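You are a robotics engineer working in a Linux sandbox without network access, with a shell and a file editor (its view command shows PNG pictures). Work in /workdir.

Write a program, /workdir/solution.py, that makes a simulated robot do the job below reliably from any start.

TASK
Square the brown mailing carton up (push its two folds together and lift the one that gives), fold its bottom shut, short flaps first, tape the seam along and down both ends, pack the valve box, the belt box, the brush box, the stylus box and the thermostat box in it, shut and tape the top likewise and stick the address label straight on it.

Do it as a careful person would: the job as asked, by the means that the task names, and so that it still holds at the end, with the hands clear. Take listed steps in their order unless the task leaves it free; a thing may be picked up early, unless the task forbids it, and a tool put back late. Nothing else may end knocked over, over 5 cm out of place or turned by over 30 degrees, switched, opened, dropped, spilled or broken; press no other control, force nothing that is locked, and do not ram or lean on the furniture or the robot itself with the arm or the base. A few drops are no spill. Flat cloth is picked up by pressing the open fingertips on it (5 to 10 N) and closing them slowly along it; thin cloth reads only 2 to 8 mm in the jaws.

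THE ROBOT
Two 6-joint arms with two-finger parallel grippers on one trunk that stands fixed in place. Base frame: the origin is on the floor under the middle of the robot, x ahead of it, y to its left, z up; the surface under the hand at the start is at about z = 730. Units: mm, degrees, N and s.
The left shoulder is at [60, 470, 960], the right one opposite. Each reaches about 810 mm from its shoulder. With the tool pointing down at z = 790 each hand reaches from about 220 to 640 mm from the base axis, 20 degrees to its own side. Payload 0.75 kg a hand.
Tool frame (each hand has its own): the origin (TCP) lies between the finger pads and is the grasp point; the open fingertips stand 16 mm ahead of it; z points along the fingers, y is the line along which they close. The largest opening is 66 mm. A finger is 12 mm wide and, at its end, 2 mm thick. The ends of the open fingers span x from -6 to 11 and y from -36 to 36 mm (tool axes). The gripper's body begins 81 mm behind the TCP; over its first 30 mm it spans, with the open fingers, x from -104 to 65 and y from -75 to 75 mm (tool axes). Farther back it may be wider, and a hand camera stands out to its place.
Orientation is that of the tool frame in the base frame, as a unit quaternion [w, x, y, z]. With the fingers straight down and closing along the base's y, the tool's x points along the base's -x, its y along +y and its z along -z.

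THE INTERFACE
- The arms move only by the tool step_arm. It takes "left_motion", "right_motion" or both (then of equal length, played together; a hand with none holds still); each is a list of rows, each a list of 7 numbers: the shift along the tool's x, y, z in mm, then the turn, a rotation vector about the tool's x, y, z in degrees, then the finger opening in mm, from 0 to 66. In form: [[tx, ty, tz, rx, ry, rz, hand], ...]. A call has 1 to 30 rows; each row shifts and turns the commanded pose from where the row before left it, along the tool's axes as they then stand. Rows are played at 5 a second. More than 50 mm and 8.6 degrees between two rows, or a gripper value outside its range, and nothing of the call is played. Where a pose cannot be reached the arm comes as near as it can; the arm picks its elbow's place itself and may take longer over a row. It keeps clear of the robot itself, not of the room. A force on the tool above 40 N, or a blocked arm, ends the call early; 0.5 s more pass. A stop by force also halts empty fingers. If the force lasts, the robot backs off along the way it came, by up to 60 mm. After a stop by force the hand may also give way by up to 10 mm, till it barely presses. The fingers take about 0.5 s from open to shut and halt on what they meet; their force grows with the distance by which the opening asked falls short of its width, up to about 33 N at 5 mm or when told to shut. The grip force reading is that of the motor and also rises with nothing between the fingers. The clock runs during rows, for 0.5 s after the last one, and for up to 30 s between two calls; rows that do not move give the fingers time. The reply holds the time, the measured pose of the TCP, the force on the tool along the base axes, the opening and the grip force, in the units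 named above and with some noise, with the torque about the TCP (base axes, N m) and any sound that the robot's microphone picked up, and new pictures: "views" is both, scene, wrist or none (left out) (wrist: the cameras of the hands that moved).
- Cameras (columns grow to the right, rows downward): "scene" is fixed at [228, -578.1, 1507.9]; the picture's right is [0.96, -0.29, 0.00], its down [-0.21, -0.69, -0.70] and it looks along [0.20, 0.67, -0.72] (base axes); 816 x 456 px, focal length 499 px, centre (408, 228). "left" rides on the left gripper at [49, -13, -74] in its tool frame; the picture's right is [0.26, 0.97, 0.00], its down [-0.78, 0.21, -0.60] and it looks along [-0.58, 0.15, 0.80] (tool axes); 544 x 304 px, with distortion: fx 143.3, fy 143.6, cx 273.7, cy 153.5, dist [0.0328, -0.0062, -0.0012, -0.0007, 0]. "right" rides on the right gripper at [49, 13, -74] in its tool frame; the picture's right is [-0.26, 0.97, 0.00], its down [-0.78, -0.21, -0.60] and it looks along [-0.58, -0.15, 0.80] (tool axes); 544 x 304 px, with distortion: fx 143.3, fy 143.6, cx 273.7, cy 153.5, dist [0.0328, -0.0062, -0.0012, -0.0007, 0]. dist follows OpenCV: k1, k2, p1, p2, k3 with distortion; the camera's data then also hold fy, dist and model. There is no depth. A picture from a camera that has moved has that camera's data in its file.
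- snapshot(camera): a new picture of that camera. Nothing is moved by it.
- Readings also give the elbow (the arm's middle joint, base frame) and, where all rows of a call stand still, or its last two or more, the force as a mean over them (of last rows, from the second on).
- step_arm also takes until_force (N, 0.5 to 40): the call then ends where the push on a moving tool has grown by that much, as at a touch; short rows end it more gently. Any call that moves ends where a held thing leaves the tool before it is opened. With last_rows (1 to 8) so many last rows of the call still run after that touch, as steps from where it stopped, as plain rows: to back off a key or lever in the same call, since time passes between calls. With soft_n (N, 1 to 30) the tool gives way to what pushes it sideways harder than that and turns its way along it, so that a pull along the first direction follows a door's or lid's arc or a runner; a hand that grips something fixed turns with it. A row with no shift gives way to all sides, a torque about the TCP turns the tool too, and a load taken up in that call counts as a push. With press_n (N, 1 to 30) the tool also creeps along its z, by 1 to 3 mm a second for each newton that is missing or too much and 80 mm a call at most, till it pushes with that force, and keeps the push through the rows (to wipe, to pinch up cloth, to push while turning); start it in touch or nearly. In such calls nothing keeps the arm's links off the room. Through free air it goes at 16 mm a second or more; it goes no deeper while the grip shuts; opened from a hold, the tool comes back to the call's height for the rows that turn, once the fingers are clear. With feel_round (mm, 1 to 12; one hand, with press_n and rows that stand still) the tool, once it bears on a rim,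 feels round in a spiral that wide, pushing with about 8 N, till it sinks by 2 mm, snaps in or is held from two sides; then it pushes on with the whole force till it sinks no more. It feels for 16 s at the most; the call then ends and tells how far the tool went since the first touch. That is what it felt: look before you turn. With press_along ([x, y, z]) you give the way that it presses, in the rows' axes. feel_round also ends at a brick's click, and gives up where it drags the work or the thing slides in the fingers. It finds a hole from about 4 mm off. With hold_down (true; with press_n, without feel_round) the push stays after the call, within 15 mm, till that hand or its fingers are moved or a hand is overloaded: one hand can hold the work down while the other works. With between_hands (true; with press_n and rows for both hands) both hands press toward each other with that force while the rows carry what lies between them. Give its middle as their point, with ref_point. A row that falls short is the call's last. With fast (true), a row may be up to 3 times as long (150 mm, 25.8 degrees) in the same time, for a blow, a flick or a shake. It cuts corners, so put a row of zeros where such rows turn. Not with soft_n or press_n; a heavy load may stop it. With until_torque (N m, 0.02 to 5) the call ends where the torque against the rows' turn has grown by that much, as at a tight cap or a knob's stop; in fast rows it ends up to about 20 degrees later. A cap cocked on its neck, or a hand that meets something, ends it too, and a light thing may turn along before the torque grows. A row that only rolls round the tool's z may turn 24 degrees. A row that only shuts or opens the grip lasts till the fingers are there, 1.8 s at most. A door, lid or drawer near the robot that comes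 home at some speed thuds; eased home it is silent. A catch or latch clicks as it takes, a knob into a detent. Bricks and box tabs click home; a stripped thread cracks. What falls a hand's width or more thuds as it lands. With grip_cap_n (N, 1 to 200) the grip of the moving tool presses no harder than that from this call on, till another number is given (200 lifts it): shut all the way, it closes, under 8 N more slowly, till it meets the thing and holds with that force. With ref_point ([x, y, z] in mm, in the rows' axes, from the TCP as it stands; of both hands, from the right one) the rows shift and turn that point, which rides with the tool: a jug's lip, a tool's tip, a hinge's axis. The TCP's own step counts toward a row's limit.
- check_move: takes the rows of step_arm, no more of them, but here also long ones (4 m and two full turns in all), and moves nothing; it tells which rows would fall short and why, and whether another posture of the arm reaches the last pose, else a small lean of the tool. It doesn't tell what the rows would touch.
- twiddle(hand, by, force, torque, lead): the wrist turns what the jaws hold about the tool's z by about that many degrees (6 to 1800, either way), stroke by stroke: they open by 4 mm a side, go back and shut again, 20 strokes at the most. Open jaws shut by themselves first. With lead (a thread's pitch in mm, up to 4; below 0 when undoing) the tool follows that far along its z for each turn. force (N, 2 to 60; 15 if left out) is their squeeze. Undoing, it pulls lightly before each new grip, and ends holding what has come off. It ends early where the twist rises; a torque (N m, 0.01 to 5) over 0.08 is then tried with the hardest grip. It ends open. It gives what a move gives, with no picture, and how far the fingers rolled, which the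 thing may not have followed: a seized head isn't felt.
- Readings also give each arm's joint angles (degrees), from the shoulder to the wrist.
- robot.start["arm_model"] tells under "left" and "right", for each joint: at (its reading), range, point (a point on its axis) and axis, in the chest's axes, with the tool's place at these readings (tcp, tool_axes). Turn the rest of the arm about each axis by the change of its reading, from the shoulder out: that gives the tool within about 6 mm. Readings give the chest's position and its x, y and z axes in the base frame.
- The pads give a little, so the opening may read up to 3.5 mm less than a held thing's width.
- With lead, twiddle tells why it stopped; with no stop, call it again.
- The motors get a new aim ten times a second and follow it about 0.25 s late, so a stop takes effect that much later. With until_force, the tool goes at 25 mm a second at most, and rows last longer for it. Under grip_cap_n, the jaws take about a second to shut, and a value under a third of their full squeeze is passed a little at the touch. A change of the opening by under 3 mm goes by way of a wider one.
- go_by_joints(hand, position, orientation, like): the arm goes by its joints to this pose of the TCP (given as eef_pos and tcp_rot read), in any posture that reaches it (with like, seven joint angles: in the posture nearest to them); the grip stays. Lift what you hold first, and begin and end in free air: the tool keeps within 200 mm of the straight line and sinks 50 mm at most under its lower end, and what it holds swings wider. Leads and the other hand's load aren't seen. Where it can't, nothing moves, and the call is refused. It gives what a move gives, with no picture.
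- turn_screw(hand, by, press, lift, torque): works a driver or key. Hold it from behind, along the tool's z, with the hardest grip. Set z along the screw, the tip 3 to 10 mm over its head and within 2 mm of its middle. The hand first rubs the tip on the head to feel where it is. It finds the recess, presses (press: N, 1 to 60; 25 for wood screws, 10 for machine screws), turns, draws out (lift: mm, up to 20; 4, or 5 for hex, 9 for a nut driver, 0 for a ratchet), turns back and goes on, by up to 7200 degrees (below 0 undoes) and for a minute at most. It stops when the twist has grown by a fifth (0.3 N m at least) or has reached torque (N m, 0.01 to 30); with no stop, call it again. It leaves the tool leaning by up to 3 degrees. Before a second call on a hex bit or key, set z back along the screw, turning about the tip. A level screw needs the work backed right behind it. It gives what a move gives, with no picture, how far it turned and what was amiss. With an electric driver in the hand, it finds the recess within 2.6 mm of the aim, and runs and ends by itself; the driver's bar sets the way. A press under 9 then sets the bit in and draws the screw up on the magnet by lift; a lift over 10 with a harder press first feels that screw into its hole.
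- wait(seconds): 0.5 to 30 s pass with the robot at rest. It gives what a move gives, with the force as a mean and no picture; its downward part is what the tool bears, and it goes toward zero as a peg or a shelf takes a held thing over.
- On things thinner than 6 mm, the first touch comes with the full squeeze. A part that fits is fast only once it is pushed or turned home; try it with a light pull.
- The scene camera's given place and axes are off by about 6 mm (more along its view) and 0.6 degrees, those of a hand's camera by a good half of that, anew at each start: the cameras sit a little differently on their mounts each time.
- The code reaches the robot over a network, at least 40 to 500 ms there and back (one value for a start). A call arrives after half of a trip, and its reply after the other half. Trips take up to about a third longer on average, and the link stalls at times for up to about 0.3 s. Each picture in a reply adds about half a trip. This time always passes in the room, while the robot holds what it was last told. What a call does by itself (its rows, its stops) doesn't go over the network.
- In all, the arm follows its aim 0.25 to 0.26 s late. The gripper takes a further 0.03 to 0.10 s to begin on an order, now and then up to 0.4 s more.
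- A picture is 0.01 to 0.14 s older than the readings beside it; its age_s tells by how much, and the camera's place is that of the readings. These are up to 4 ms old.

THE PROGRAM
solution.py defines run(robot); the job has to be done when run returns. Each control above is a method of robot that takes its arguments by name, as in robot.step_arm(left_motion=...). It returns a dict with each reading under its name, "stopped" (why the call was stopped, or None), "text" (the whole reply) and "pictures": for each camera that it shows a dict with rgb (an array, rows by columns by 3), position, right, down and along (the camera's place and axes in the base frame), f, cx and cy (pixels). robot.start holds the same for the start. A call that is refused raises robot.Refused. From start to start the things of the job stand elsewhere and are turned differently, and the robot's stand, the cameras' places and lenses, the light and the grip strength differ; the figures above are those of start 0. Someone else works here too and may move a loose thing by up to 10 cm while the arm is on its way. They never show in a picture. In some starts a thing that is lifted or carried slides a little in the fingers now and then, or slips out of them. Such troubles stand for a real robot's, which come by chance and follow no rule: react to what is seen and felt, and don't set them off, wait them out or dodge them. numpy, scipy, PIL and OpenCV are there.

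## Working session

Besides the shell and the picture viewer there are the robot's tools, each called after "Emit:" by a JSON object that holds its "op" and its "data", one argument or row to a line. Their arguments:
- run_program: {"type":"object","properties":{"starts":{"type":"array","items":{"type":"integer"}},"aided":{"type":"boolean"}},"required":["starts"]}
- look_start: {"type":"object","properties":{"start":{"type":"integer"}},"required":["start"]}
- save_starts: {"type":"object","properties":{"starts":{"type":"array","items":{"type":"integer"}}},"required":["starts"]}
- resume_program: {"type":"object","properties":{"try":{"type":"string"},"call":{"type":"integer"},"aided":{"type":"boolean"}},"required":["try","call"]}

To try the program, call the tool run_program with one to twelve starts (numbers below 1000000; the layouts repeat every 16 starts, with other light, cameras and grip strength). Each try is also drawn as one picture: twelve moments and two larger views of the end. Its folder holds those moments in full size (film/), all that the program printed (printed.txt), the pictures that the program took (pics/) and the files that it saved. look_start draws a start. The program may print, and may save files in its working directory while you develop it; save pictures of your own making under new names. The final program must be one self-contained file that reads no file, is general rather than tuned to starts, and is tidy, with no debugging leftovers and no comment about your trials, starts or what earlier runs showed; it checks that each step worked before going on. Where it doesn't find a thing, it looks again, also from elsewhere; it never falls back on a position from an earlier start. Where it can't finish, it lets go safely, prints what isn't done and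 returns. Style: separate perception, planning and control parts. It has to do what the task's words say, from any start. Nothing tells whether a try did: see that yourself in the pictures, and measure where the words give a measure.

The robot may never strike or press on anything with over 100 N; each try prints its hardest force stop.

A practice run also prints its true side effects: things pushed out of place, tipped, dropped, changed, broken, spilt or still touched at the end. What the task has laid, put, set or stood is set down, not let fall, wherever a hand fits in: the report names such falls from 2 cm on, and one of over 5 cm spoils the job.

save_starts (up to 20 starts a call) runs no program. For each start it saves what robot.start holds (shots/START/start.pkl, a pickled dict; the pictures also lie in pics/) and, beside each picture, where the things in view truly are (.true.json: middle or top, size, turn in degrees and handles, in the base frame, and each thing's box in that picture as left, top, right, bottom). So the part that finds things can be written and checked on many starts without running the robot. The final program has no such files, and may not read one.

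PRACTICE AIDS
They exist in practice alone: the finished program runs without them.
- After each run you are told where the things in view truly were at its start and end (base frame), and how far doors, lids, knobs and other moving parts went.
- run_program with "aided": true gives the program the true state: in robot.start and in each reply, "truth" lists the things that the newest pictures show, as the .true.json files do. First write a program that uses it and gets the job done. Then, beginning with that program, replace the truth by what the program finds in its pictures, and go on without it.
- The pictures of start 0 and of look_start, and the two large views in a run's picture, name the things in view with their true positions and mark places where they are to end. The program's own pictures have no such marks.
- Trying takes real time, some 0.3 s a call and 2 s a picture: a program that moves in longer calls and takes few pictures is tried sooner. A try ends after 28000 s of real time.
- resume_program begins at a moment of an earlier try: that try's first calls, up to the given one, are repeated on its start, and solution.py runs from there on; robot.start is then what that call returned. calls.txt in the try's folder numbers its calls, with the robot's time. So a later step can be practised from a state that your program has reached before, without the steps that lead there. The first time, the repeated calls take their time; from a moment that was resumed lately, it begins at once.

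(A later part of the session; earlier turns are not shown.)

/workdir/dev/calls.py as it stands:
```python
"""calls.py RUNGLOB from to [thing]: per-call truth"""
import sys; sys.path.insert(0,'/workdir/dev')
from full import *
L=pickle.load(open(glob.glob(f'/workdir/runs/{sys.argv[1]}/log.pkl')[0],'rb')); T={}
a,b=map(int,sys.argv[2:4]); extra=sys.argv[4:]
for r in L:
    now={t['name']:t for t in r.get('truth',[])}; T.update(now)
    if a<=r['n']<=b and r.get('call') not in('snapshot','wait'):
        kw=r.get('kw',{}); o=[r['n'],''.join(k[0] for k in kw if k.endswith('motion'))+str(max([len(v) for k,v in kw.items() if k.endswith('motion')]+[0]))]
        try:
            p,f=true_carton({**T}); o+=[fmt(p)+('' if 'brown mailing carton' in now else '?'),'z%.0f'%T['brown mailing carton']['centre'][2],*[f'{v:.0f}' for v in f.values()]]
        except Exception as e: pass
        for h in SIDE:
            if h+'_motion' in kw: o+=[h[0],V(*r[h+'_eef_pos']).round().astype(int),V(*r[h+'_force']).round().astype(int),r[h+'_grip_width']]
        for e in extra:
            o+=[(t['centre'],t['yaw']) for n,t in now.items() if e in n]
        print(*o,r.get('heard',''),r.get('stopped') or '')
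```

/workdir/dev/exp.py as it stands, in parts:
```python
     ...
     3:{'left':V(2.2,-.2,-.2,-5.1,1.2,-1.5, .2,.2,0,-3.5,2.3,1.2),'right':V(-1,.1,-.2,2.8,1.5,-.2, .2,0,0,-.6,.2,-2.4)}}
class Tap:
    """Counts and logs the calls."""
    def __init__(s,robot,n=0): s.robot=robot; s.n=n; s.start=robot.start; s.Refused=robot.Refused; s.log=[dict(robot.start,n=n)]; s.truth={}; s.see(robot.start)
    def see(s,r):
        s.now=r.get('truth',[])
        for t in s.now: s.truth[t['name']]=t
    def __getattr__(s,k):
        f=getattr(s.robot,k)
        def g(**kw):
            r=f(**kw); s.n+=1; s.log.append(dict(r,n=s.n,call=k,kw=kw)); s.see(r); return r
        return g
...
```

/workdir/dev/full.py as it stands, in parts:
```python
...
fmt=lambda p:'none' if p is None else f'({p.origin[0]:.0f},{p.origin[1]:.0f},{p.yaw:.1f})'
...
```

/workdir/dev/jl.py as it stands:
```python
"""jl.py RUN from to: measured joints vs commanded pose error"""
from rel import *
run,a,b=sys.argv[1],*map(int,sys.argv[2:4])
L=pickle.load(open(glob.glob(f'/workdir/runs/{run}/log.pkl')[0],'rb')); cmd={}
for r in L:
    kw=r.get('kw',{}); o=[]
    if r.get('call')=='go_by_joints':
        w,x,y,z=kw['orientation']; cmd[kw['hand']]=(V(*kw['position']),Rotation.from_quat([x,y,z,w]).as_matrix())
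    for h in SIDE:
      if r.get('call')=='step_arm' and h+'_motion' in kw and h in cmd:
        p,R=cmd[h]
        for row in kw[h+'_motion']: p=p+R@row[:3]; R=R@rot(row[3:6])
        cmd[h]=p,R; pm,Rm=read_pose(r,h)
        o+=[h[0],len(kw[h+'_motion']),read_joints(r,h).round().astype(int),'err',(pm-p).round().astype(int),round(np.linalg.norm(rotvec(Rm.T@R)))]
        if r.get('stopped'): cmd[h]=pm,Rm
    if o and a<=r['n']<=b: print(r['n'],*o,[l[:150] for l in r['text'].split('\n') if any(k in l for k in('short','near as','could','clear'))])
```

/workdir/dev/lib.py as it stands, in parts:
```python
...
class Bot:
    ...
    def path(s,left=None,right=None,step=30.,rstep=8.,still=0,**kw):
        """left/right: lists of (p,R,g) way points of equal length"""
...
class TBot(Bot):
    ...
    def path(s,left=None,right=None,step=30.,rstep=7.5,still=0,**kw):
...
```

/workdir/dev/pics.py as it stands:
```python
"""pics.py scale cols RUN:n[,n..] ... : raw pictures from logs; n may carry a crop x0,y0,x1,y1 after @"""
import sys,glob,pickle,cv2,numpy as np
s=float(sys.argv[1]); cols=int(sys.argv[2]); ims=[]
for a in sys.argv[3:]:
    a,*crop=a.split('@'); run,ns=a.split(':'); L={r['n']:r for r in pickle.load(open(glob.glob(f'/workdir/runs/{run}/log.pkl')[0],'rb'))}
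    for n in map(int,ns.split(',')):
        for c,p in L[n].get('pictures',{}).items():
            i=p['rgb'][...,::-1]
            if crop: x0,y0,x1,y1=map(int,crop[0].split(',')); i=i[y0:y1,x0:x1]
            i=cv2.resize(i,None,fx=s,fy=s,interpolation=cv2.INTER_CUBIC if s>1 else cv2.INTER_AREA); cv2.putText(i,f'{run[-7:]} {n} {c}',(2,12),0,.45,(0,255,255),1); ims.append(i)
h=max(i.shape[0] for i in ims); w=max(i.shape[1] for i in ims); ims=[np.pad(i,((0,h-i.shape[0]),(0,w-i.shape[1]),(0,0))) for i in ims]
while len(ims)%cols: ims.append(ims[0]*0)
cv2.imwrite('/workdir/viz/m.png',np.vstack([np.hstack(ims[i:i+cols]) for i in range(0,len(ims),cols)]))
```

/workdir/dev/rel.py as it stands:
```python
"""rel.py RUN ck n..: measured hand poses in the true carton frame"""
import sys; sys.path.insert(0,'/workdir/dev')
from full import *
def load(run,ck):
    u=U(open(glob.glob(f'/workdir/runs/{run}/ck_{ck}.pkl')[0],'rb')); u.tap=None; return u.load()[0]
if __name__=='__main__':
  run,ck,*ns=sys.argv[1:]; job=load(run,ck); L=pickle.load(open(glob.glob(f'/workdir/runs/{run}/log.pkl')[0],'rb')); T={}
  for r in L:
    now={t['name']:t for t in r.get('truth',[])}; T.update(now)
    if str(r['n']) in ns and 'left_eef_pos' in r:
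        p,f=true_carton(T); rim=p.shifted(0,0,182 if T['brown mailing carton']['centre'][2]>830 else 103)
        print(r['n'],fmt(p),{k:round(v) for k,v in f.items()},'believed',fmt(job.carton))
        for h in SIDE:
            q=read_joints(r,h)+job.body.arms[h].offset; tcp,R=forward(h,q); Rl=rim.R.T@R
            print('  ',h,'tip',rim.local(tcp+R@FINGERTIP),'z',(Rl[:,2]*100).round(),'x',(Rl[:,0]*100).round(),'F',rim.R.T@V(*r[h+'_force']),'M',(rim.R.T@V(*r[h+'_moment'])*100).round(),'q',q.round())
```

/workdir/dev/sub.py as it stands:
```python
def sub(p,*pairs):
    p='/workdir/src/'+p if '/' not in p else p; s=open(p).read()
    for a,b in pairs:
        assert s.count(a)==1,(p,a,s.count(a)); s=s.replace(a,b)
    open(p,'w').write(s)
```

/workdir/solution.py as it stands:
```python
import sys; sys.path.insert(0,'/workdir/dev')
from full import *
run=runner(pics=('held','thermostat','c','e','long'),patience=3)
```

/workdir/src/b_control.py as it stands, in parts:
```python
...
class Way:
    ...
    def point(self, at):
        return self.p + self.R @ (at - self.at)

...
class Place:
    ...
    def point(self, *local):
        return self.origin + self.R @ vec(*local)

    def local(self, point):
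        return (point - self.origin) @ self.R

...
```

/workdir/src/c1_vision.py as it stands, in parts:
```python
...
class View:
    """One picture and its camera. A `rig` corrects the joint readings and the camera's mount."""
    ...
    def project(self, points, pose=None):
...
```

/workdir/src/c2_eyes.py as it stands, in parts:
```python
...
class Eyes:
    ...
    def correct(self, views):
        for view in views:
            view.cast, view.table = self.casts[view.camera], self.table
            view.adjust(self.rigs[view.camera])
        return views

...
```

```bash
cd /workdir/dev; cat data.py; PYTHONPATH=/workdir/dev python3 - <<'E'
from sub import sub
sub('/workdir/dev/exp.py',("s.log.append(dict(r,n=s.n,call=k,kw=kw))","s.log.append(dict(r,n=s.n,call=k,kw=kw,pictures={c:dict(p,rgb=Jpg(p['rgb'])) for c,p in r.get('pictures',{}).items()}))"),
("class Tap:","""def unjpg(b): return cv2.imdecode(np.frombuffer(b,np.uint8),1)[...,::-1].copy()
class Jpg:
    def __init__(s,rgb): s.b=cv2.imencode('.jpg',np.ascontiguousarray(rgb[...,::-1]),[cv2.IMWRITE_JPEG_QUALITY,95,cv2.IMWRITE_JPEG_SAMPLING_FACTOR,cv2.IMWRITE_JPEG_SAMPLING_FACTOR_444])[1].tobytes()
    def __reduce__(s): return unjpg,(s.b,)
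class Tap:"""))
sub('/workdir/dev/pics.py',("import sys,glob,pickle,cv2,numpy as np","import sys,glob,pickle,cv2,numpy as np; sys.path.insert(0,'/workdir/dev')"))
E
python3 -c "
from exp import *
import pickle
a=(np.random.rand(30,40,3)*255).astype(np.uint8); print(pickle.loads(pickle.dumps(Jpg(a))).shape)"
for s in 19 20 22 28 21; do echo == $s; awk '/^STEP 14/{f=1} f' ../runs/065_start$s/dev.txt | head -24 | cut -c1-230; done
```

```text
import sys; sys.path.insert(0,'/workdir/dev')
from exp import *
def load(run):
    L=pickle.load(open(glob.glob(f'/workdir/runs/{run}/log.pkl')[0],'rb')); views=[]; T={}; last=None
    for r in L:
        if 'left_eef_pos' in r: last=r
        for t in r.get('truth',[]): T.setdefault(t['name'],t)
        for c,p in r.get('pictures',{}).items():
            v=View(c,p,last); v.n=r['n']; v.raw=p['rgb']; v.truth={t['name']:t for t in r.get('truth',[])}; views.append(v)
    for c in RIG_SPREAD:
        vs=[v for v in views if v.camera==c]
        if vs:
            k=colour_cast(vs[:8])
            for v in vs: v.cast=k
    return views,T
def flat_truth(T):
    d=V(*T['brown mailing carton back wall']['pivot']); t=T.get('brown mailing carton') or T['brown mailing carton inside']
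    return Place(V(*(d-190*heading(t['yaw']))[:2],730),t['yaw'])
def draw(v,things,window=2,scale=1):
    im=v.raw[...,::-1].copy(); im[(v.clear==0)]//=2; im[(v.clear==0),0]+=40
    im=cv2.resize(im,None,fx=scale,fy=scale,interpolation=cv2.INTER_CUBIC)
    for s,p in things.items():
        l,px,n,f=edges(v,s,p,window)
        for u,ok in zip(v.project(p.origin+l@p.R.T),f): cv2.circle(im,tuple(int(round(x)) for x in (u+.5)*scale-.5),1,(255,255,0) if ok else (0,0,255),-1)
    return im
def sheet(ims,cols=3,scale=1,out='/workdir/viz/m.png'):
    h,w=ims[0].shape[:2]; ims=[cv2.resize(i,(int(w*scale),int(h*scale)),interpolation=cv2.INTER_AREA) for i in ims]
    while len(ims)%cols: ims.append(ims[0]*0)
    cv2.imwrite(out,np.vstack([np.hstack(ims[i:i+cols]) for i in range(0,len(ims),cols)]))
(30, 40, 3)
== 19
STEP 14 see the packed carton call 380 t=684
  384 carton (361,65,-82.7) -2 -52 -45 0.81 184 guess (362,66,-82.6) true (364,64,-82.0) -2 0 1 -52 -51
STEP 15 fold the short top flaps call 384 t=688
  388 -- short l dp [ 0. -3.  3.] F [-0. -3.  8.] 8.0 r dp [-2.  8.  3.] F [-3.  2.  6.] 8.1
  394 carton (361,67,-82.4) 0 -52 -30 0.70 181 guess (361,65,-82.7) true (364,67,-83.0) -2 79 89 -52 -51
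STEP 16 fold the long top flaps call 394 t=718
  396 -- across l dp [1. 1. 6.] F [-8.  5. 28.] 0.3 r dp [ 0.  2. -3.] F [2. 3. 1.] 0.1
  400 -- long lB=90 rB=90 bT=90 fT=-51 lT=105 rT=90 bW=92 lW=88 rW=88 l dp [2. 1. 5.] F [-6.  4. 28.] 0.3 r dp [-9.  6.  4.] F [-5. -7. 18.] 0.1
Trouble with "fold the long top flaps": stopped in row 23 (left hand): the force on the tool passed its limit at 51 N (the readings are from after the stop); the commanded pose is now the measured one
   at ['fold_long:178'] call 404
   lB=90 rB=90 bT=90 fT=34 lT=90 rT=90 bW=92 lW=88 rW=88
STEP 16 fold the long top flaps call 416 t=760
  420 carton (362,69,-79.3) -2 51 6 0.81 202 guess (361,67,-82.4) true (366,68,-80.0) -2 87 89 52 5
  422 -- across l dp [ 1. -0.  6.] F [-8.  7. 30.] 0.7 r dp [ 0. -1.  0.] F [2. 4. 2.] 0.1
  426 -- long bT=90 fT=5 lT=105 rT=90 bW=92 lW=88 rW=88 l dp [ 2. -0.  5.] F [-6.  6. 29.] 0.6 r dp [-0. -1.  4.] F [ -5. -10.  18.] 0.1
Trouble with "fold the long top flaps": stopped in row 23 (left hand): the force on the tool passed its limit at 52 N (the readings are from after the stop); the commanded pose is now the measured one
   at ['fold_long:178'] call 430
   bT=90 fT=33 lT=90 rT=90 bW=92 lW=88 rW=88
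STEP 8 spread the long top flaps call 442 t=809
  446 carton (363,71,-77.6) -2 47 6 0.79 197 guess (362,69,-79.3) true (367,71,-78.0) -2 87 89 52 5
  450 -- flared l dp [4. 2. 4.] F [-4.  3.  5.] 0.0 r dp [12.  4. 15.] F [ 2. -0. 15.] 0.1
  456 carton (313,70,-94.4) 0 -7 -30 0.67 170 guess (363,71,-77.6) true (314,68,-93.0) -2 78 88 -6 -40
STEP 9 pack the valve box call 456 t=842
STEP 10 pack the belt box call 456 t=842
== 20
STEP 14 see the packed carton call 401 t=757
  405 carton (352,23,-87.4) 0 -52 -48 0.83 181 guess (357,21,-87.1) true (357,18,-89.0) -2 -0 -0 -53 -52
STEP 15 fold the short top flaps call 405 t=761
  410 -- short l dp [-2. -4.  2.] F [-2. -3.  7.] 7.8 r dp [-2.  8.  4.] F [-2.  4.  6.] 7.7
  416 carton (352,26,-87.2) 0 -52 -45 0.80 191 guess (352,23,-87.4) true (357,20,-89.0) -2 79 89 -53 -52
STEP 16 fold the long top flaps call 416 t=793
  418 -- across l dp [-3. -2.  6.] F [-7.  6. 29.] 0.0 r dp [-1.  1. -1.] F [1. 3. 1.] 0.1
  422 -- long lB=90 rB=90 bT=90 fT=-52 lT=105 rT=90 bW=92 lW=88 rW=88 l dp [-2. -2.  5.] F [-6.  4. 26.] 0.0 r dp [-12.   7.   5.] F [-4. -4. 17.] 0.1
Trouble with "fold the long top flaps": stopped in row 23 (left hand): the force on the tool passed its limit at 41 N (the readings are from after the stop); the commanded pose is now the measured one
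   at ['fold_long:178'] call 426
   lB=90 rB=90 bT=90 fT=33 lT=90 rT=90 bW=92 lW=88 rW=88
STEP 16 fold the long top flaps call 438 t=836
  442 carton (354,29,-84.8) -1 51 10 0.82 206 guess (352,26,-87.2) true (356,25,-85.0) -2 88 89 51 5
  444 -- across l dp [1. 0. 6.] F [-7.  7. 27.] 0.7 r dp [ 1. -1. -1.] F [3. 3. 2.] 0.1
  448 -- long bT=90 fT=5 lT=105 rT=90 bW=92 lW=88 rW=88 l dp [ 2. -0.  5.] F [-5.  6. 27.] 0.4 r dp [-2. -0.  5.] F [ -6. -11.  19.] 0.1
  453 -- long bT=90 fT=30 lT=90 rT=90 bW=92 lW=88 rW=88 l dp [46. 10. 37.] F [15.  0. 30.] 0.0 r dp [-5.  4.  5.] F [-6. -6. 16.] 0.1
Trouble with "fold the long top flaps": a long flap does not go down
   at ['fold_long:178'] call 453
   bT=90 fT=30 lT=90 rT=90 bW=92 lW=88 rW=88
STEP 8 spread the long top flaps call 466 t=887
  470 carton (349,31,-74.9) -2 55 6 0.87 216 guess (354,29,-84.8) true (354,26,-76.0) -2 87 89 52 5
  484 carton (352,26,-86.7) -1 51 10 0.82 204 guess (355,26,-84.3) true (355,21,-87.0) -2 87 89 52 5
  490 -- flared l dp [-0. -2.  1.] F [-7.  4.  4.] 0.1 r dp [24. -2. 12.] F [ 6.  0. 11.] 0.4
  496 carton (297,36,-100.8) 0 -161 -52 0.69 138 guess (352,26,-86.7) true (305,29,-102.0) -2 79 88 -6 -49
== 22
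STEP 14 see the packed carton call 332 t=761
  336 carton (359,40,-84.2) 0 -56 -52 0.89 171 guess (362,39,-83.5) true (357,45,-84.0) -2 0 -0 -52 -52
STEP 15 fold the short top flaps call 336 t=765
  341 -- short l dp [ 1. -3.  3.] F [-1. -2.  7.] 7.9 r dp [-0.  5.  6.] F [-2.  4.  6.] 8.0
  347 carton (358,41,-85.6) -2 -52 -45 0.75 160 guess (359,40,-84.2) true (356,46,-84.0) -2 79 89 -52 -52
STEP 16 fold the long top flaps call 347 t=801
  349 -- across l dp [3. 2. 6.] F [-8.  8. 30.] 0.1 r dp [-3. -1. -2.] F [2. 4. 1.] 0.0
  353 -- long lB=90 rB=90 bT=90 fT=-52 lT=105 rT=90 bW=92 lW=88 rW=88 l dp [4. 1. 6.] F [-7.  6. 29.] 0.1 r dp [-11.   7.   5.] F [-4. -3. 16.] 0.0
  358 -- long lB=90 rB=90 bT=90 fT=37 lT=90 rT=90 bW=92 lW=88 rW=88 l dp [40.  6. 39.] F [14. -1. 32.] 0.1 r dp [-12.   8.   5.] F [-7. -3. 14.] 0.0
Trouble with "fold the long top flaps": a long flap does not go down
   at ['fold_long:178'] call 358
   lB=90 rB=90 bT=90 fT=37 lT=90 rT=90 bW=92 lW=88 rW=88
STEP 16 fold the long top flaps call 371 t=855
  375 carton (370,33,-78.3) -2 51 6 0.84 208 guess (358,41,-85.6) true (367,40,-78.0) -2 87 89 52 5
  388 carton (362,58,-79.3) -1 44 6 0.76 181 guess (368,60,-77.3) true (359,63,-80.0) -2 87 89 52 5
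  390 -- across l dp [1. 1. 6.] F [-8.  5. 28.] 0.0 r dp [-1. -2. -1.] F [3. 3. 1.] 0.1
  394 -- long bT=90 fT=5 lT=105 rT=90 bW=92 lW=88 rW=88 l dp [2. 0. 6.] F [-5.  4. 26.] 0.0 r dp [-0. -2.  4.] F [ -5. -11.  19.] 0.1
Trouble with "fold the long top flaps": stopped in row 23 (left hand): the force on the tool passed its limit at 53 N (the readings are from after the stop); the commanded pose is now the measured one
   at ['fold_long:178'] call 398
   bT=90 fT=34 lT=90 rT=90 bW=92 lW=88 rW=88
STEP 8 spread the long top flaps call 410 t=940
  414 carton (364,59,-76.8) -2 51 6 0.81 186 guess (362,58,-79.3) true (361,65,-77.0) -2 87 89 52 5
  418 -- flared l dp [-1. -2.  1.] F [-5.  2.  5.] 0.0 r dp [20. -1. 13.] F [ 5. -2. 13.] 0.1
  424 carton (308,58,-93.9) 1 -22 -45 0.74 142 guess (364,59,-76.8) true (308,62,-95.0) -2 79 88 -6 -51
== 28
STEP 14 see the packed carton call 385 t=784
  389 carton (340,68,-90.5) -1 -52 -48 0.86 195 guess (344,68,-91.1) true (346,68,-90.0) -2 0 1 -53 -51
STEP 15 fold the short top flaps call 389 t=788
  394 -- short l dp [ 0. -1.  3.] F [-2. -2.  6.] 8.5 r dp [-2.  5.  5.] F [-2.  3.  6.] 8.1
  400 carton (339,70,-90.7) -1 -52 -48 0.78 213 guess (340,68,-90.5) true (346,69,-90.0) -2 79 89 -53 -51
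STEP 16 fold the long top flaps call 400 t=822
  402 -- across l dp [2. 2. 5.] F [-6.  3. 24.] 0.2 r dp [-0. -1. -2.] F [1. 4. 1.] 0.1
  406 -- long lB=90 rB=90 bT=90 fT=-51 lT=106 rT=90 bW=92 lW=88 rW=88 l dp [2. 1. 5.] F [-4.  3. 24.] 0.2 r dp [-7.  6.  4.] F [-4. -3. 16.] 0.1
  411 -- long lB=90 rB=90 bT=90 fT=30 lT=90 rT=90 bW=92 lW=88 rW=88 l dp [43.  7. 38.] F [16. -3. 32.] 0.2 r dp [-13.   8.   4.] F [-6. -2. 14.] 0.1
Trouble with "fold the long top flaps": a long flap does not go down
   at ['fold_long:178'] call 411
   lB=90 rB=90 bT=90 fT=30 lT=90 rT=90 bW=92 lW=88 rW=88
STEP 16 fold the long top flaps call 424 t=871
  428 carton (347,65,-80.2) -2 47 6 0.82 199 guess (339,70,-90.7) true (352,66,-81.0) -2 87 89 52 5
  442 carton (344,77,-91.5) 0 47 6 0.78 186 guess (347,74,-88.8) true (349,74,-91.0) -2 87 89 52 5
  444 -- across l dp [1. 0. 5.] F [-8.  5. 30.] 0.0 r dp [2. 4. 5.] F [ 2.  1. -1.] 0.1
  448 -- long lB=90 bT=90 fT=5 lT=105 rT=90 bW=92 lW=88 rW=88 l dp [1. 0. 5.] F [-5.  5. 26.] 0.0 r dp [-1.  4.  4.] F [-1. -7. 17.] 0.1
  453 -- long lB=90 bT=90 fT=28 lT=90 rT=90 bW=92 lW=88 rW=88 l dp [39. 11. 25.] F [14. -3. 24.] 0.0 r dp [-12.  10.   4.] F [-5. -4. 14.] 0.1
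Trouble with "fold the long top flaps": a long flap does not go down
   at ['fold_long:178'] call 453
   lB=90 bT=90 fT=28 lT=90 rT=90 bW=92 lW=88 rW=88
STEP 8 spread the long top flaps call 466 t=954
  470 carton (342,76,-77.8) -2 47 6 0.81 198 guess (344,77,-91.5) true (348,76,-78.0) -2 86 89 52 5
  483 carton (344,74,-90.5) -1 47 10 0.81 193 guess (347,74,-88.8) true (349,75,-91.0) -2 86 89 51 5
== 21
STEP 14 see the packed carton call 413 t=711
  417 carton (356,56,-79.4) -1 -52 -52 0.86 191 guess (360,56,-79.9) true (355,62,-79.0) -2 0 0 -54 -54
STEP 15 fold the short top flaps call 417 t=714
  422 -- short l dp [ 0. -3.  2.] F [ 1. -3.  7.] 7.7 r dp [-2.  5.  3.] F [-3.  2.  5.] 7.9
  428 carton (356,57,-80.2) -2 -52 -49 0.75 190 guess (356,56,-79.4) true (355,62,-79.0) -2 79 88 -54 -54
STEP 16 fold the long top flaps call 428 t=744
  430 -- across l dp [0. 0. 5.] F [-8.  8. 32.] 0.1 r dp [-2.  0. -2.] F [3. 4. 1.] 0.2
  434 -- long bB=90 lB=90 bT=90 fT=-54 lT=105 rT=90 bW=92 lW=88 rW=88 l dp [ 1. -1.  5.] F [-6.  6. 30.] 0.1 r dp [-13.   6.   5.] F [-6. -6. 16.] 0.2
  439 -- long bB=90 lB=90 bT=90 fT=90 lT=90 rT=90 bW=92 lW=88 rW=88 l dp [10.  4.  9.] F [ 0.  4. 19.] 0.1 r dp [-13.   6.   5.] F [-5. -5. 16.] 0.2
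  446 carton (359,56,-79.7) -1 47 55 0.79 264 guess (356,57,-80.2) true (356,61,-79.0) -2 89 89 50 50
STEP 17 tape the top call 446 t=791
  463 carton (381,-45,-59.2) -3 55 51 0.94 307 guess (385,-38,-56.2) true (381,-37,-58.0) -2 89 89 50 50
  468 -- held rB=90 bT=90 fT=90 lT=90 rT=90 bW=92 lW=88 rW=88 l dp [ 1.  1. -0.] F [ 2. -3. 14.] 65.2 r dp [ 1. -1. -0.] F [3. 2. 1.] 0.0
  471 carton (383,-44,-59.2) -3 90 56 0.85 171 guess (381,-45,-59.2) true (381,-37,-58.0) -2 90 90 90 90
  474 see GUN (421,-502,3.0) 0.62 71 guess (406,-502,3.8) true (423,-496,5.0)
  477 see GUN (414,-502,3.9) 0.90 75 guess (421,-502,3.0) true (423,-496,5.0)
  490 -- (126, -51, -8, -8) 103 -3 -46 [0. 0. 0.] 23.2 rip [ 2.  -4.8  1. ]
  491 -- (126, -26, -8, -8) 100 -1 -23 [0.  1.8 0. ] 23.6 snap, rip [  2.9  -6.2 -11.2]
  492 -- (126, -7, -8, -8) 100 -1 -4 [0.  2.6 0. ] 23.7 rip [  4.4  -4.8 -10.7]
  493 -- (126, 22, -8, -1.5) 115 1 21 [0.  3.3 0. ] 21.6 None [  0.5  -0.2 -10.6]
  494 -- (100, 20, -8, -1.5) 92 2 22 [0.  2.6 0. ] 21.6 None [-5.5 -5.9 -2.5]
  495 -- (56, 12, -6, -1.5, 10) 57 7 19 [0.  1.3 0. ] 21.6 None [-0.9 -4.4 10.1]
  496 -- (15, 12, -5, -1.5, 10) 14 3 20 [ 0.  -2.7  0. ] 21.6 snap [-0.2 -3.9 10.3]
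  499 -- (-35, 12, 0, -1, 10) -33 1 20 [ 0.  -4.8  0. ] 21.6 None [ 0.5 -5.6 10.8]
```

```bash
cd /workdir/runs; ls 065_start22 | grep scene | tr '\n' ' '; ls 065_start28 | grep scene| tr '\n' ' '; ls 065_start21 | grep scene| tr '\n' ' '; python3 - <<'E'
import cv2,numpy as np
ims=[cv2.resize(cv2.imread(f)[60:330,330:690],None,fx=2.2,fy=2.2,interpolation=cv2.INTER_CUBIC) for f in ['065_start22/v358_scenelong.png','065_start28/v411_scenelong.png','065_start21/v439_scenelong.png','065_start28/v406_scenelong.png']]
cv2.imwrite('/workdir/viz/m.png',np.vstack([np.hstack(ims[:2]),np.hstack(ims[2:])]))
E
```

```text
v116_scenelong.png v121_scenelong.png v146_sceneheld.png v329_scenethermostat.png v353_scenelong.png v358_scenelong.png v394_scenelong.png v470_scenelong.png v475_scenelong.png v498_scenelong.png v144_scenelong.png v149_scenelong.png v175_sceneheld.png v382_scenethermostat.png v406_scenelong.png v411_scenelong.png v448_scenelong.png v453_scenelong.png v627_scenelong.png v632_scenelong.png v179_scenelong.png v185_scenelong.png v209_sceneheld.png v410_scenethermostat.png v434_scenelong.png v439_scenelong.png v468_sceneheld.png v546_sceneheld.png 
```

View /workdir/viz/m.png

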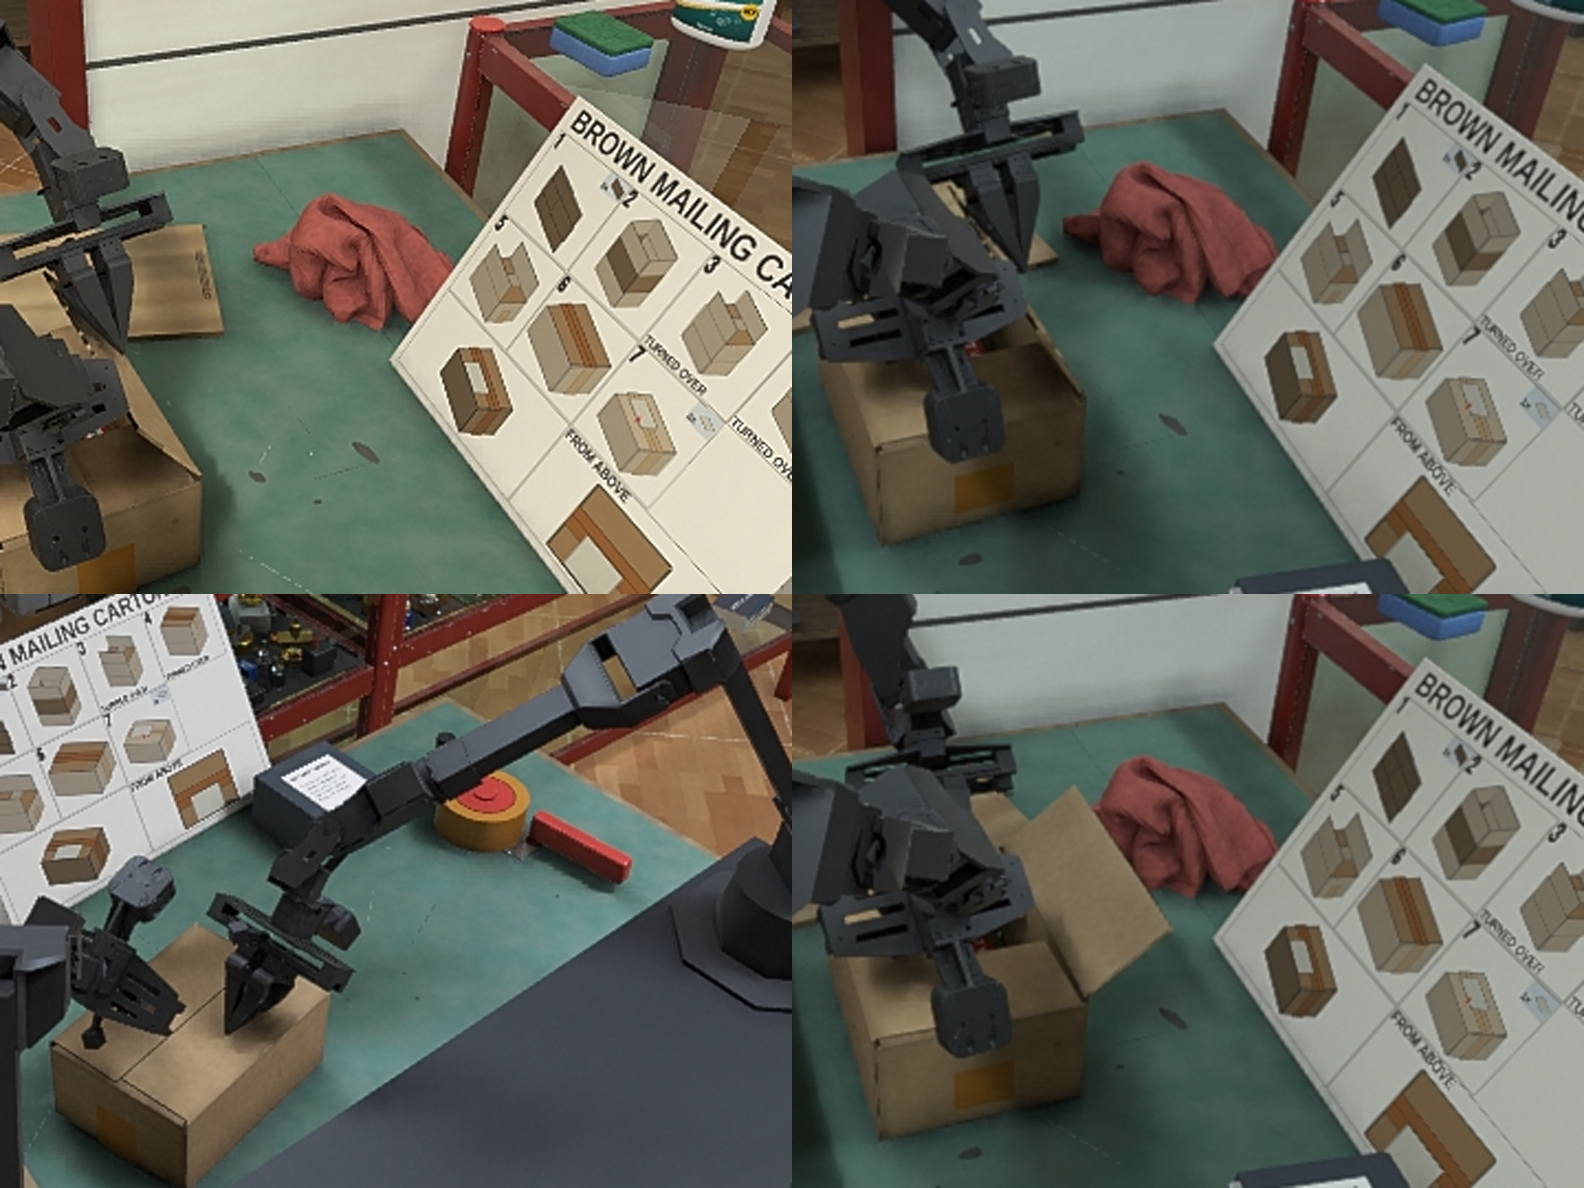

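```bash
cd /workdir/dev; awk '/^STEP 7/{f=1} f' ../runs/065_start25/dev.txt | head -50 | cut -c1-200; python3 calls.py 065_start25 222 230; python3 rel.py 065_start25 8 227 228; python3 jl.py 065_start25 276 283
```

```text
STEP 7 turn the carton over call 207 t=420
  223 carton (360,40,-86.3) 0 4 4 0.86 193 guess (355,39,-83.5) true (358,41,-85.0) -2 -0 0 1 1
STEP 8 spread the long top flaps call 223 t=462
Trouble with "spread the long top flaps": stopped in row 12 (right hand): the force on the tool passed its limit at 54 N (the readings are from after the stop); the commanded pose is now the measured 
   at ['flare:162', 'flare_long_flaps:257', 'both:92', 'move:197', 'play:177'] call 228
   bB=90 fB=90 bT=-16 fT=-55 lT=0 rT=-1 bW=92 lW=88
STEP 8 spread the long top flaps call 238 t=486
  242 carton NOT FOUND true (344,39,-83.0) -2 0 -1 -6 -32
  246 carton (346,36,-83.1) -1 -7 -37 0.91 168 guess (360,40,-86.3) true (344,39,-83.0) -2 0 -1 -6 -32
  252 -- flared l dp [-3. -4.  5.] F [-7.  3.  6.] 0.0 r dp [9. 0. 8.] F [ 2. -0.  9.] 0.2
  258 carton (342,35,-83.2) -2 -52 -60 0.88 189 guess (346,36,-83.1) true (339,36,-82.0) -2 0 1 -50 -53
STEP 9 pack the valve box call 258 t=522
  261 see valve (323,466,-94.9) 0.93 69 guess (326,467,-93.7) true (315,469,87.0)
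  266 see valve (325,466,86.0) 0.91 50 guess (323,466,85.1) true (315,469,87.0)
  275 -- valve l dp [-0. -2.  4.] F [ 0. -1.  2.] 36.5 r dp [-0. -3. -1.] F [0. 2. 1.] 0.2
STEP 10 pack the belt box call 278 t=555
  281 see belt (435,468,85.8) 0.68 45 guess (443,469,86.0) true (431,474,87.0)
Trouble with "pack the belt box": stopped in row 13 (left hand): the force on the tool passed its limit at 40 N (the readings are from after the stop); the commanded pose is now the measured one
   at ['pack:220', 'pick:341', 'approach:56', 'travel:43', 'swing:214', 'play:177'] call 282
   bT=-50 fT=-53 lT=0 rT=1 bW=92 lW=88 rW=88
STEP 10 pack the belt box call 287 t=567
  290 see belt (435,469,86.0) 0.67 44 guess (435,468,85.8) true (431,474,87.0)
Trouble with "pack the belt box": stopped in row 13 (left hand): the force on the tool passed its limit at 40 N (the readings are from after the stop); the commanded pose is now the measured one
   at ['pack:220', 'pick:341', 'approach:56', 'travel:43', 'swing:214', 'play:177'] call 291
   bT=-50 fT=-53 lT=0 rT=1 bW=92 lW=88 rW=88
STEP 10 pack the belt box call 296 t=579
  299 see belt (435,468,85.8) 0.68 45 guess (435,469,86.0) true (431,474,87.0)
Trouble with "pack the belt box": stopped in row 13 (left hand): the force on the tool passed its limit at 40 N (the readings are from after the stop); the commanded pose is now the measured one
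   at ['pack:220', 'pick:341', 'approach:56', 'travel:43', 'swing:214', 'play:177'] call 300
   bT=-50 fT=-53 lT=0 rT=1 bW=92 lW=88 rW=88
STOPPED 301
224 lr2 (358,41,-85.0) z782 -2 -0 0 1 1 l [ 214  267 1152] [ 1  1 -3] 0.0 r [ 246 -185 1178] [2 2 2] 0.2  
225 lr21 (358,41,-85.0) z782 -2 -0 0 1 1 l [ 367   98 1226] [-6  3 -4] 0.0 r [ 250    5 1234] [-3 -7 -4] 0.2  
226 lr8 (358,41,-85.0) z782 -2 -0 0 1 1 l [424  55 964] [ 1 -1  3] 0.0 r [285  68 950] [-5 -7 -1] 0.2  
227 lr3 (358,41,-85.0) z782 -2 -0 0 1 1 l [424  56 915] [ 2 -1  4] 0.0 r [286  69 908] [ 4  1 10] 0.2  
228 lr14 (355,36,-86.0) z782 -2 0 -1 -16 -56 l [490  52 892] [ 6 -4  0] 0.0 r [252  64 916] [ 0 -5  1] 0.2  stopped in row 12 (right hand): the force on the tool passed its limit at 54 N (the readings are from after the stop); the commanded pose is now the measured one
230 l1 (354,37,-86.0) z788 -2 0 -1 -12 -39 l [488  57 928] [ 8 -6 -2] 0.0  
227 (358,41,-85.0) {'skew': -2, 'left': 0, 'right': 0, 'near': 1, 'far': 1} believed (360,40,-86.3)
   left tip [10.6 60.3 64.1] z [ 67.  -1. -74.] x [-74.   3. -67.] F [0.7 1.5 4.2] M [-7.  7. -5.] q [-40.  27.  91. -49.  41.  79.]
   right tip [-35.  -58.1  65.4] z [-67.   2. -74.] x [-74.   2.  67.] F [-0.5  4.  10.3] M [ -27. -141.    1.] q [ 58.  29.  88.  43.  35. 115.]
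228 (355,36,-86.0) {'skew': -2, 'left': 0, 'right': -1, 'near': -16, 'far': -56} believed (360,40,-86.3)
   left tip [ 15.3 128.9  39.7] z [ 68.  -2. -73.] x [-73.   2. -68.] F [ 4.7  6.  -0.3] M [11.  4.  3.] q [-35.  39.  75. -47.  47.  80.]
   right tip [-36.1 -86.7  73.2] z [-72.   8. -69.] x [-70.  -4.  71.] F [ 4.7 -0.   0.8] M [7. 9. 2.] q [ 62.  23.  98.  50.  23. 108.]
276 l 4 [-54  45  76   7  65  23] err [-2  2 -5] 1 []
277 l 3 [-54  45  76   7  65  22] err [-2  3 -7] 1 []
278 l 8 [-54  33  60   6  92  28] err [ -1   3 -22] 3 []
279 l 15 [  1 -52 145  -4  57   1] err [ 0 -2 -3] 1 []
282 l 13 [  7  -4 112 -11  71 -64] err [-40 -14  32] 15 []
```

```bash
cd /workdir/dev; python3 pics.py 1.0 2 065_start25:280,281,283,229; python3 - <<'E'
from rel import *
L=pickle.load(open('/workdir/runs/065_start25/log.pkl','rb'))
for r in L:
    if r['n'] in (279,282,291): print(r['n'],r['text'][:600].replace('\n',' | '), len(r['kw']['left_motion']))
    if r['n']==283: print([(t['name'],t.get('centre'),t.get('size')) for t in r['truth'] if 'carton' not in t['name']])
E
```

```text
279 clock: 558.7 | left_eef_pos: [259.5, 463.7, 1003.5] | left_tcp_rot: [0.259, -0.013, 0.966, -0.026] | left_force: [1.5, -0.3, 3.1] | left_moment: [0.06, 0.1, -0.05] | left_grip_width: 0.0 | left_gripper_force: 23.6 | left_joint angles: [-1.4, -52.0, 0.0, 144.9, 3.8, 57.2, -1.1] | left_elbow: [-138.3, 465.2, 1193.3] | right_eef_pos: [257.1, -164.9, 1111.6] | right_tcp_rot: [0.268, -0.471, 0.832, 0.12] | right_force: [0.3, 1.8, 0.1] | right_moment: [0.03, 0.02, -0.04] | right_grip_width: 0.2 | right_gripper_force: 0.0 | right_joint angles: [58.7, -20.3, 0.0, 107.5, -3.3, 58.9, 0.4] | right_elbow: [40.5, -511.2, 1262.6] | left joi 15
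282 clock: 563.2 | left_eef_pos: [393.0, 475.9, 978.5] | left_tcp_rot: [-0.029, -0.605, 0.79, -0.09] | left_force: [-1.1, -0.9, 0.1] | left_moment: [0.24, -0.32, 0.22] | left_grip_width: 65.8 | left_gripper_force: 0.0 | left_joint angles: [-7.4, -4.4, 0.0, 111.6, 11.3, 70.8, 63.9] | left_elbow: [93.1, 477.2, 1263.7] | right_eef_pos: [257.3, -164.7, 1111.9] | right_tcp_rot: [0.269, -0.471, 0.831, 0.12] | right_force: [0.7, 1.7, 2.0] | right_moment: [-0.14, 0.1, 0.0] | right_grip_width: 0.2 | right_gripper_force: 0.1 | right_joint angles: [58.7, -20.3, 0.0, 107.5, -3.3, 58.7, 0.4] | right_elbow: [40.5, -511.2, 1262.6] | left joints  13
[('valve box', [367.0, 89.0, 756.0], [104.0, 38.0, 38.0]), ('belt box', [431.0, 474.0, 751.0], [84.0, 55.0, 24.0]), ('brush box', [313.0, 346.0, 753.0], [66.0, 42.0, 28.0]), ('stylus box', [431.0, 373.0, 750.0], [50.0, 36.0, 22.0]), ('thermostat box', [412.0, 290.0, 755.0], [46.0, 46.0, 32.0]), ('address label', [559.0, -280.0, 805.0], [76.0, 114.0, 0.0]), ('order board', [377.0, 388.0, 734.0], [200.0, 300.0, 9.0])]
291 clock: 574.9 | left_eef_pos: [397.9, 477.9, 971.9] | left_tcp_rot: [-0.039, -0.631, 0.77, -0.087] | left_force: [-5.3, -0.5, -0.4] | left_moment: [-0.14, -0.96, 1.11] | left_grip_width: 66.1 | left_gripper_force: 0.0 | left_joint angles: [-7.7, -2.5, 0.0, 110.9, 11.6, 70.6, 67.2] | left_elbow: [105.8, 476.7, 1257.4] | right_eef_pos: [257.3, -164.7, 1111.8] | right_tcp_rot: [0.269, -0.472, 0.831, 0.12] | right_force: [1.1, -0.1, -0.4] | right_moment: [0.04, -0.01, 0.02] | right_grip_width: 0.2 | right_gripper_force: 0.0 | right_joint angles: [58.7, -20.4, 0.0, 107.5, -3.3, 58.7, 0.4] | right_elbow: [40.5, -511.2, 1262.6] | left 13
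```

View /workdir/viz/m.png

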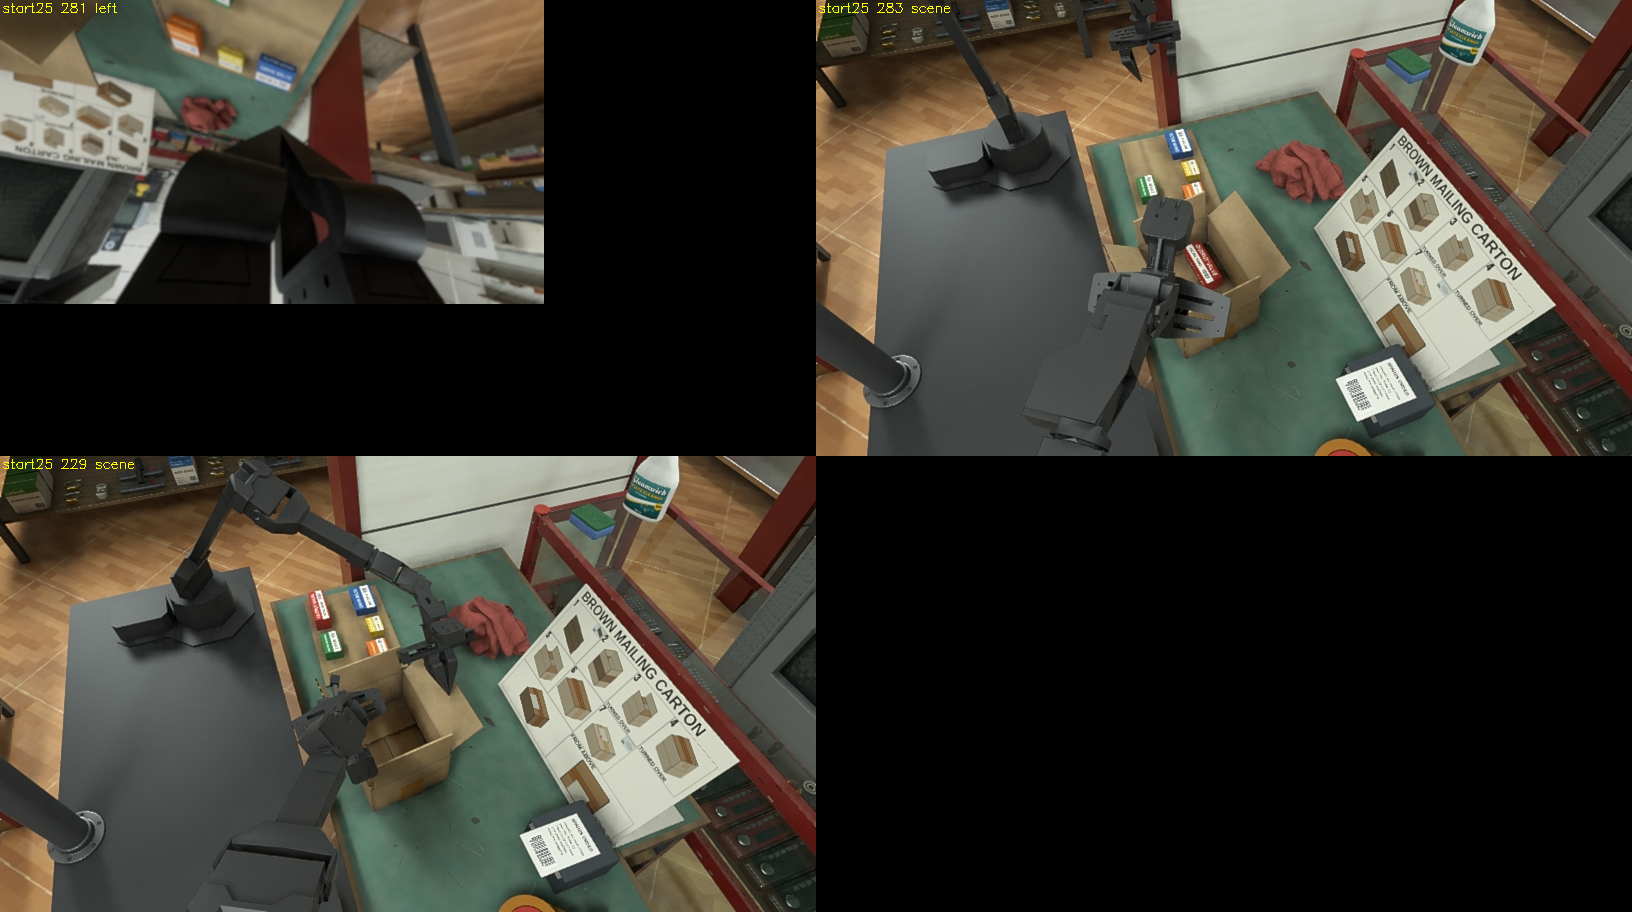

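```bash
cd /workdir/dev; python3 - <<'E'
from rel import *
job=load('065_start25',10); T=job.room.things[TABLE]; print('table',fmt(T))
L=pickle.load(open('/workdir/runs/065_start25/log.pkl','rb')); last=None; ims=[]
for r in L:
    if 'left_eef_pos' in r: last=r
    if r['n'] in (229,281,283):
        for c,p in r['pictures'].items():
            v=job.eyes.correct([View(c,p,last)])[0]; im=cv2.resize(p['rgb'][...,::-1],None,fx=2,fy=2,interpolation=cv2.INTER_CUBIC)
            for u in (150,200,250,300):
                for vv,col in((0,(0,255,255)),(50,(255,255,0))):
                    px=v.project(np.array([T.point(u,vv,z) for z in range(0,400,50)]))
                    for k,q in enumerate(px): cv2.circle(im,tuple(int(x) for x in q*2),2,col,-1)
                    cv2.putText(im,str(u),tuple(int(x) for x in px[0]*2),0,.4,col,1)
            ims.append(im[:600,400:1000] if c=='scene' else im[:600,400:1000])
cv2.imwrite('/workdir/viz/m.png',np.hstack(ims))
for s in (18,19,20,21,22,24,25,28):
    j=load(f'065_start{s}',1); T=j.room.things[TABLE]; print(s,fmt(T),[(n[:2],T.local(j.room.things[sh].origin)[:2].round()) for n,sh in BOX_SHAPES.items()])
E
```

```text
table (225,561,-1.1)
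18 (157,562,-0.2) [('va', array([ 130., -277.])), ('be', array([ 126., -161.])), ('br', array([ 254., -278.])), ('st', array([ 226., -161.])), ('th', array([ 308., -179.]))]
19 (210,511,0.0) [('va', array([ 107., -228.])), ('be', array([  86., -113.])), ('br', array([ 229., -213.])), ('st', array([ 186., -100.])), ('th', array([ 271., -107.]))]
20 (205,563,0.4) [('va', array([  80., -167.])), ('be', array([ 174., -100.])), ('br', array([ 147., -271.])), ('st', array([ 229., -183.])), ('th', array([ 260., -262.]))]
21 (220,510,-0.7) [('va', array([  70., -212.])), ('be', array([ 76., -95.])), ('br', array([ 192., -225.])), ('st', array([ 177., -103.])), ('th', array([ 258., -130.]))]
22 (272,558,-0.8) [('va', array([  91., -255.])), ('be', array([ 105., -140.])), ('br', array([ 212., -277.])), ('st', array([ 204., -156.])), ('th', array([ 283., -188.]))]
24 (262,561,-0.4) [('va', array([ 274., -141.])), ('be', array([ 288., -258.])), ('br', array([ 150., -150.])), ('st', array([ 188., -266.])), ('th', array([ 103., -255.]))]
25 (225,561,-1.1) [('va', array([103., -92.])), ('be', array([220., -88.])), ('br', array([ 101., -215.])), ('st', array([ 219., -188.])), ('th', array([ 200., -271.]))]
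28 (157,561,0.1) [('va', array([ 260., -119.])), ('be', array([ 291., -231.])), ('br', array([ 140., -145.])), ('st', array([ 194., -254.])), ('th', array([ 108., -254.]))]
```

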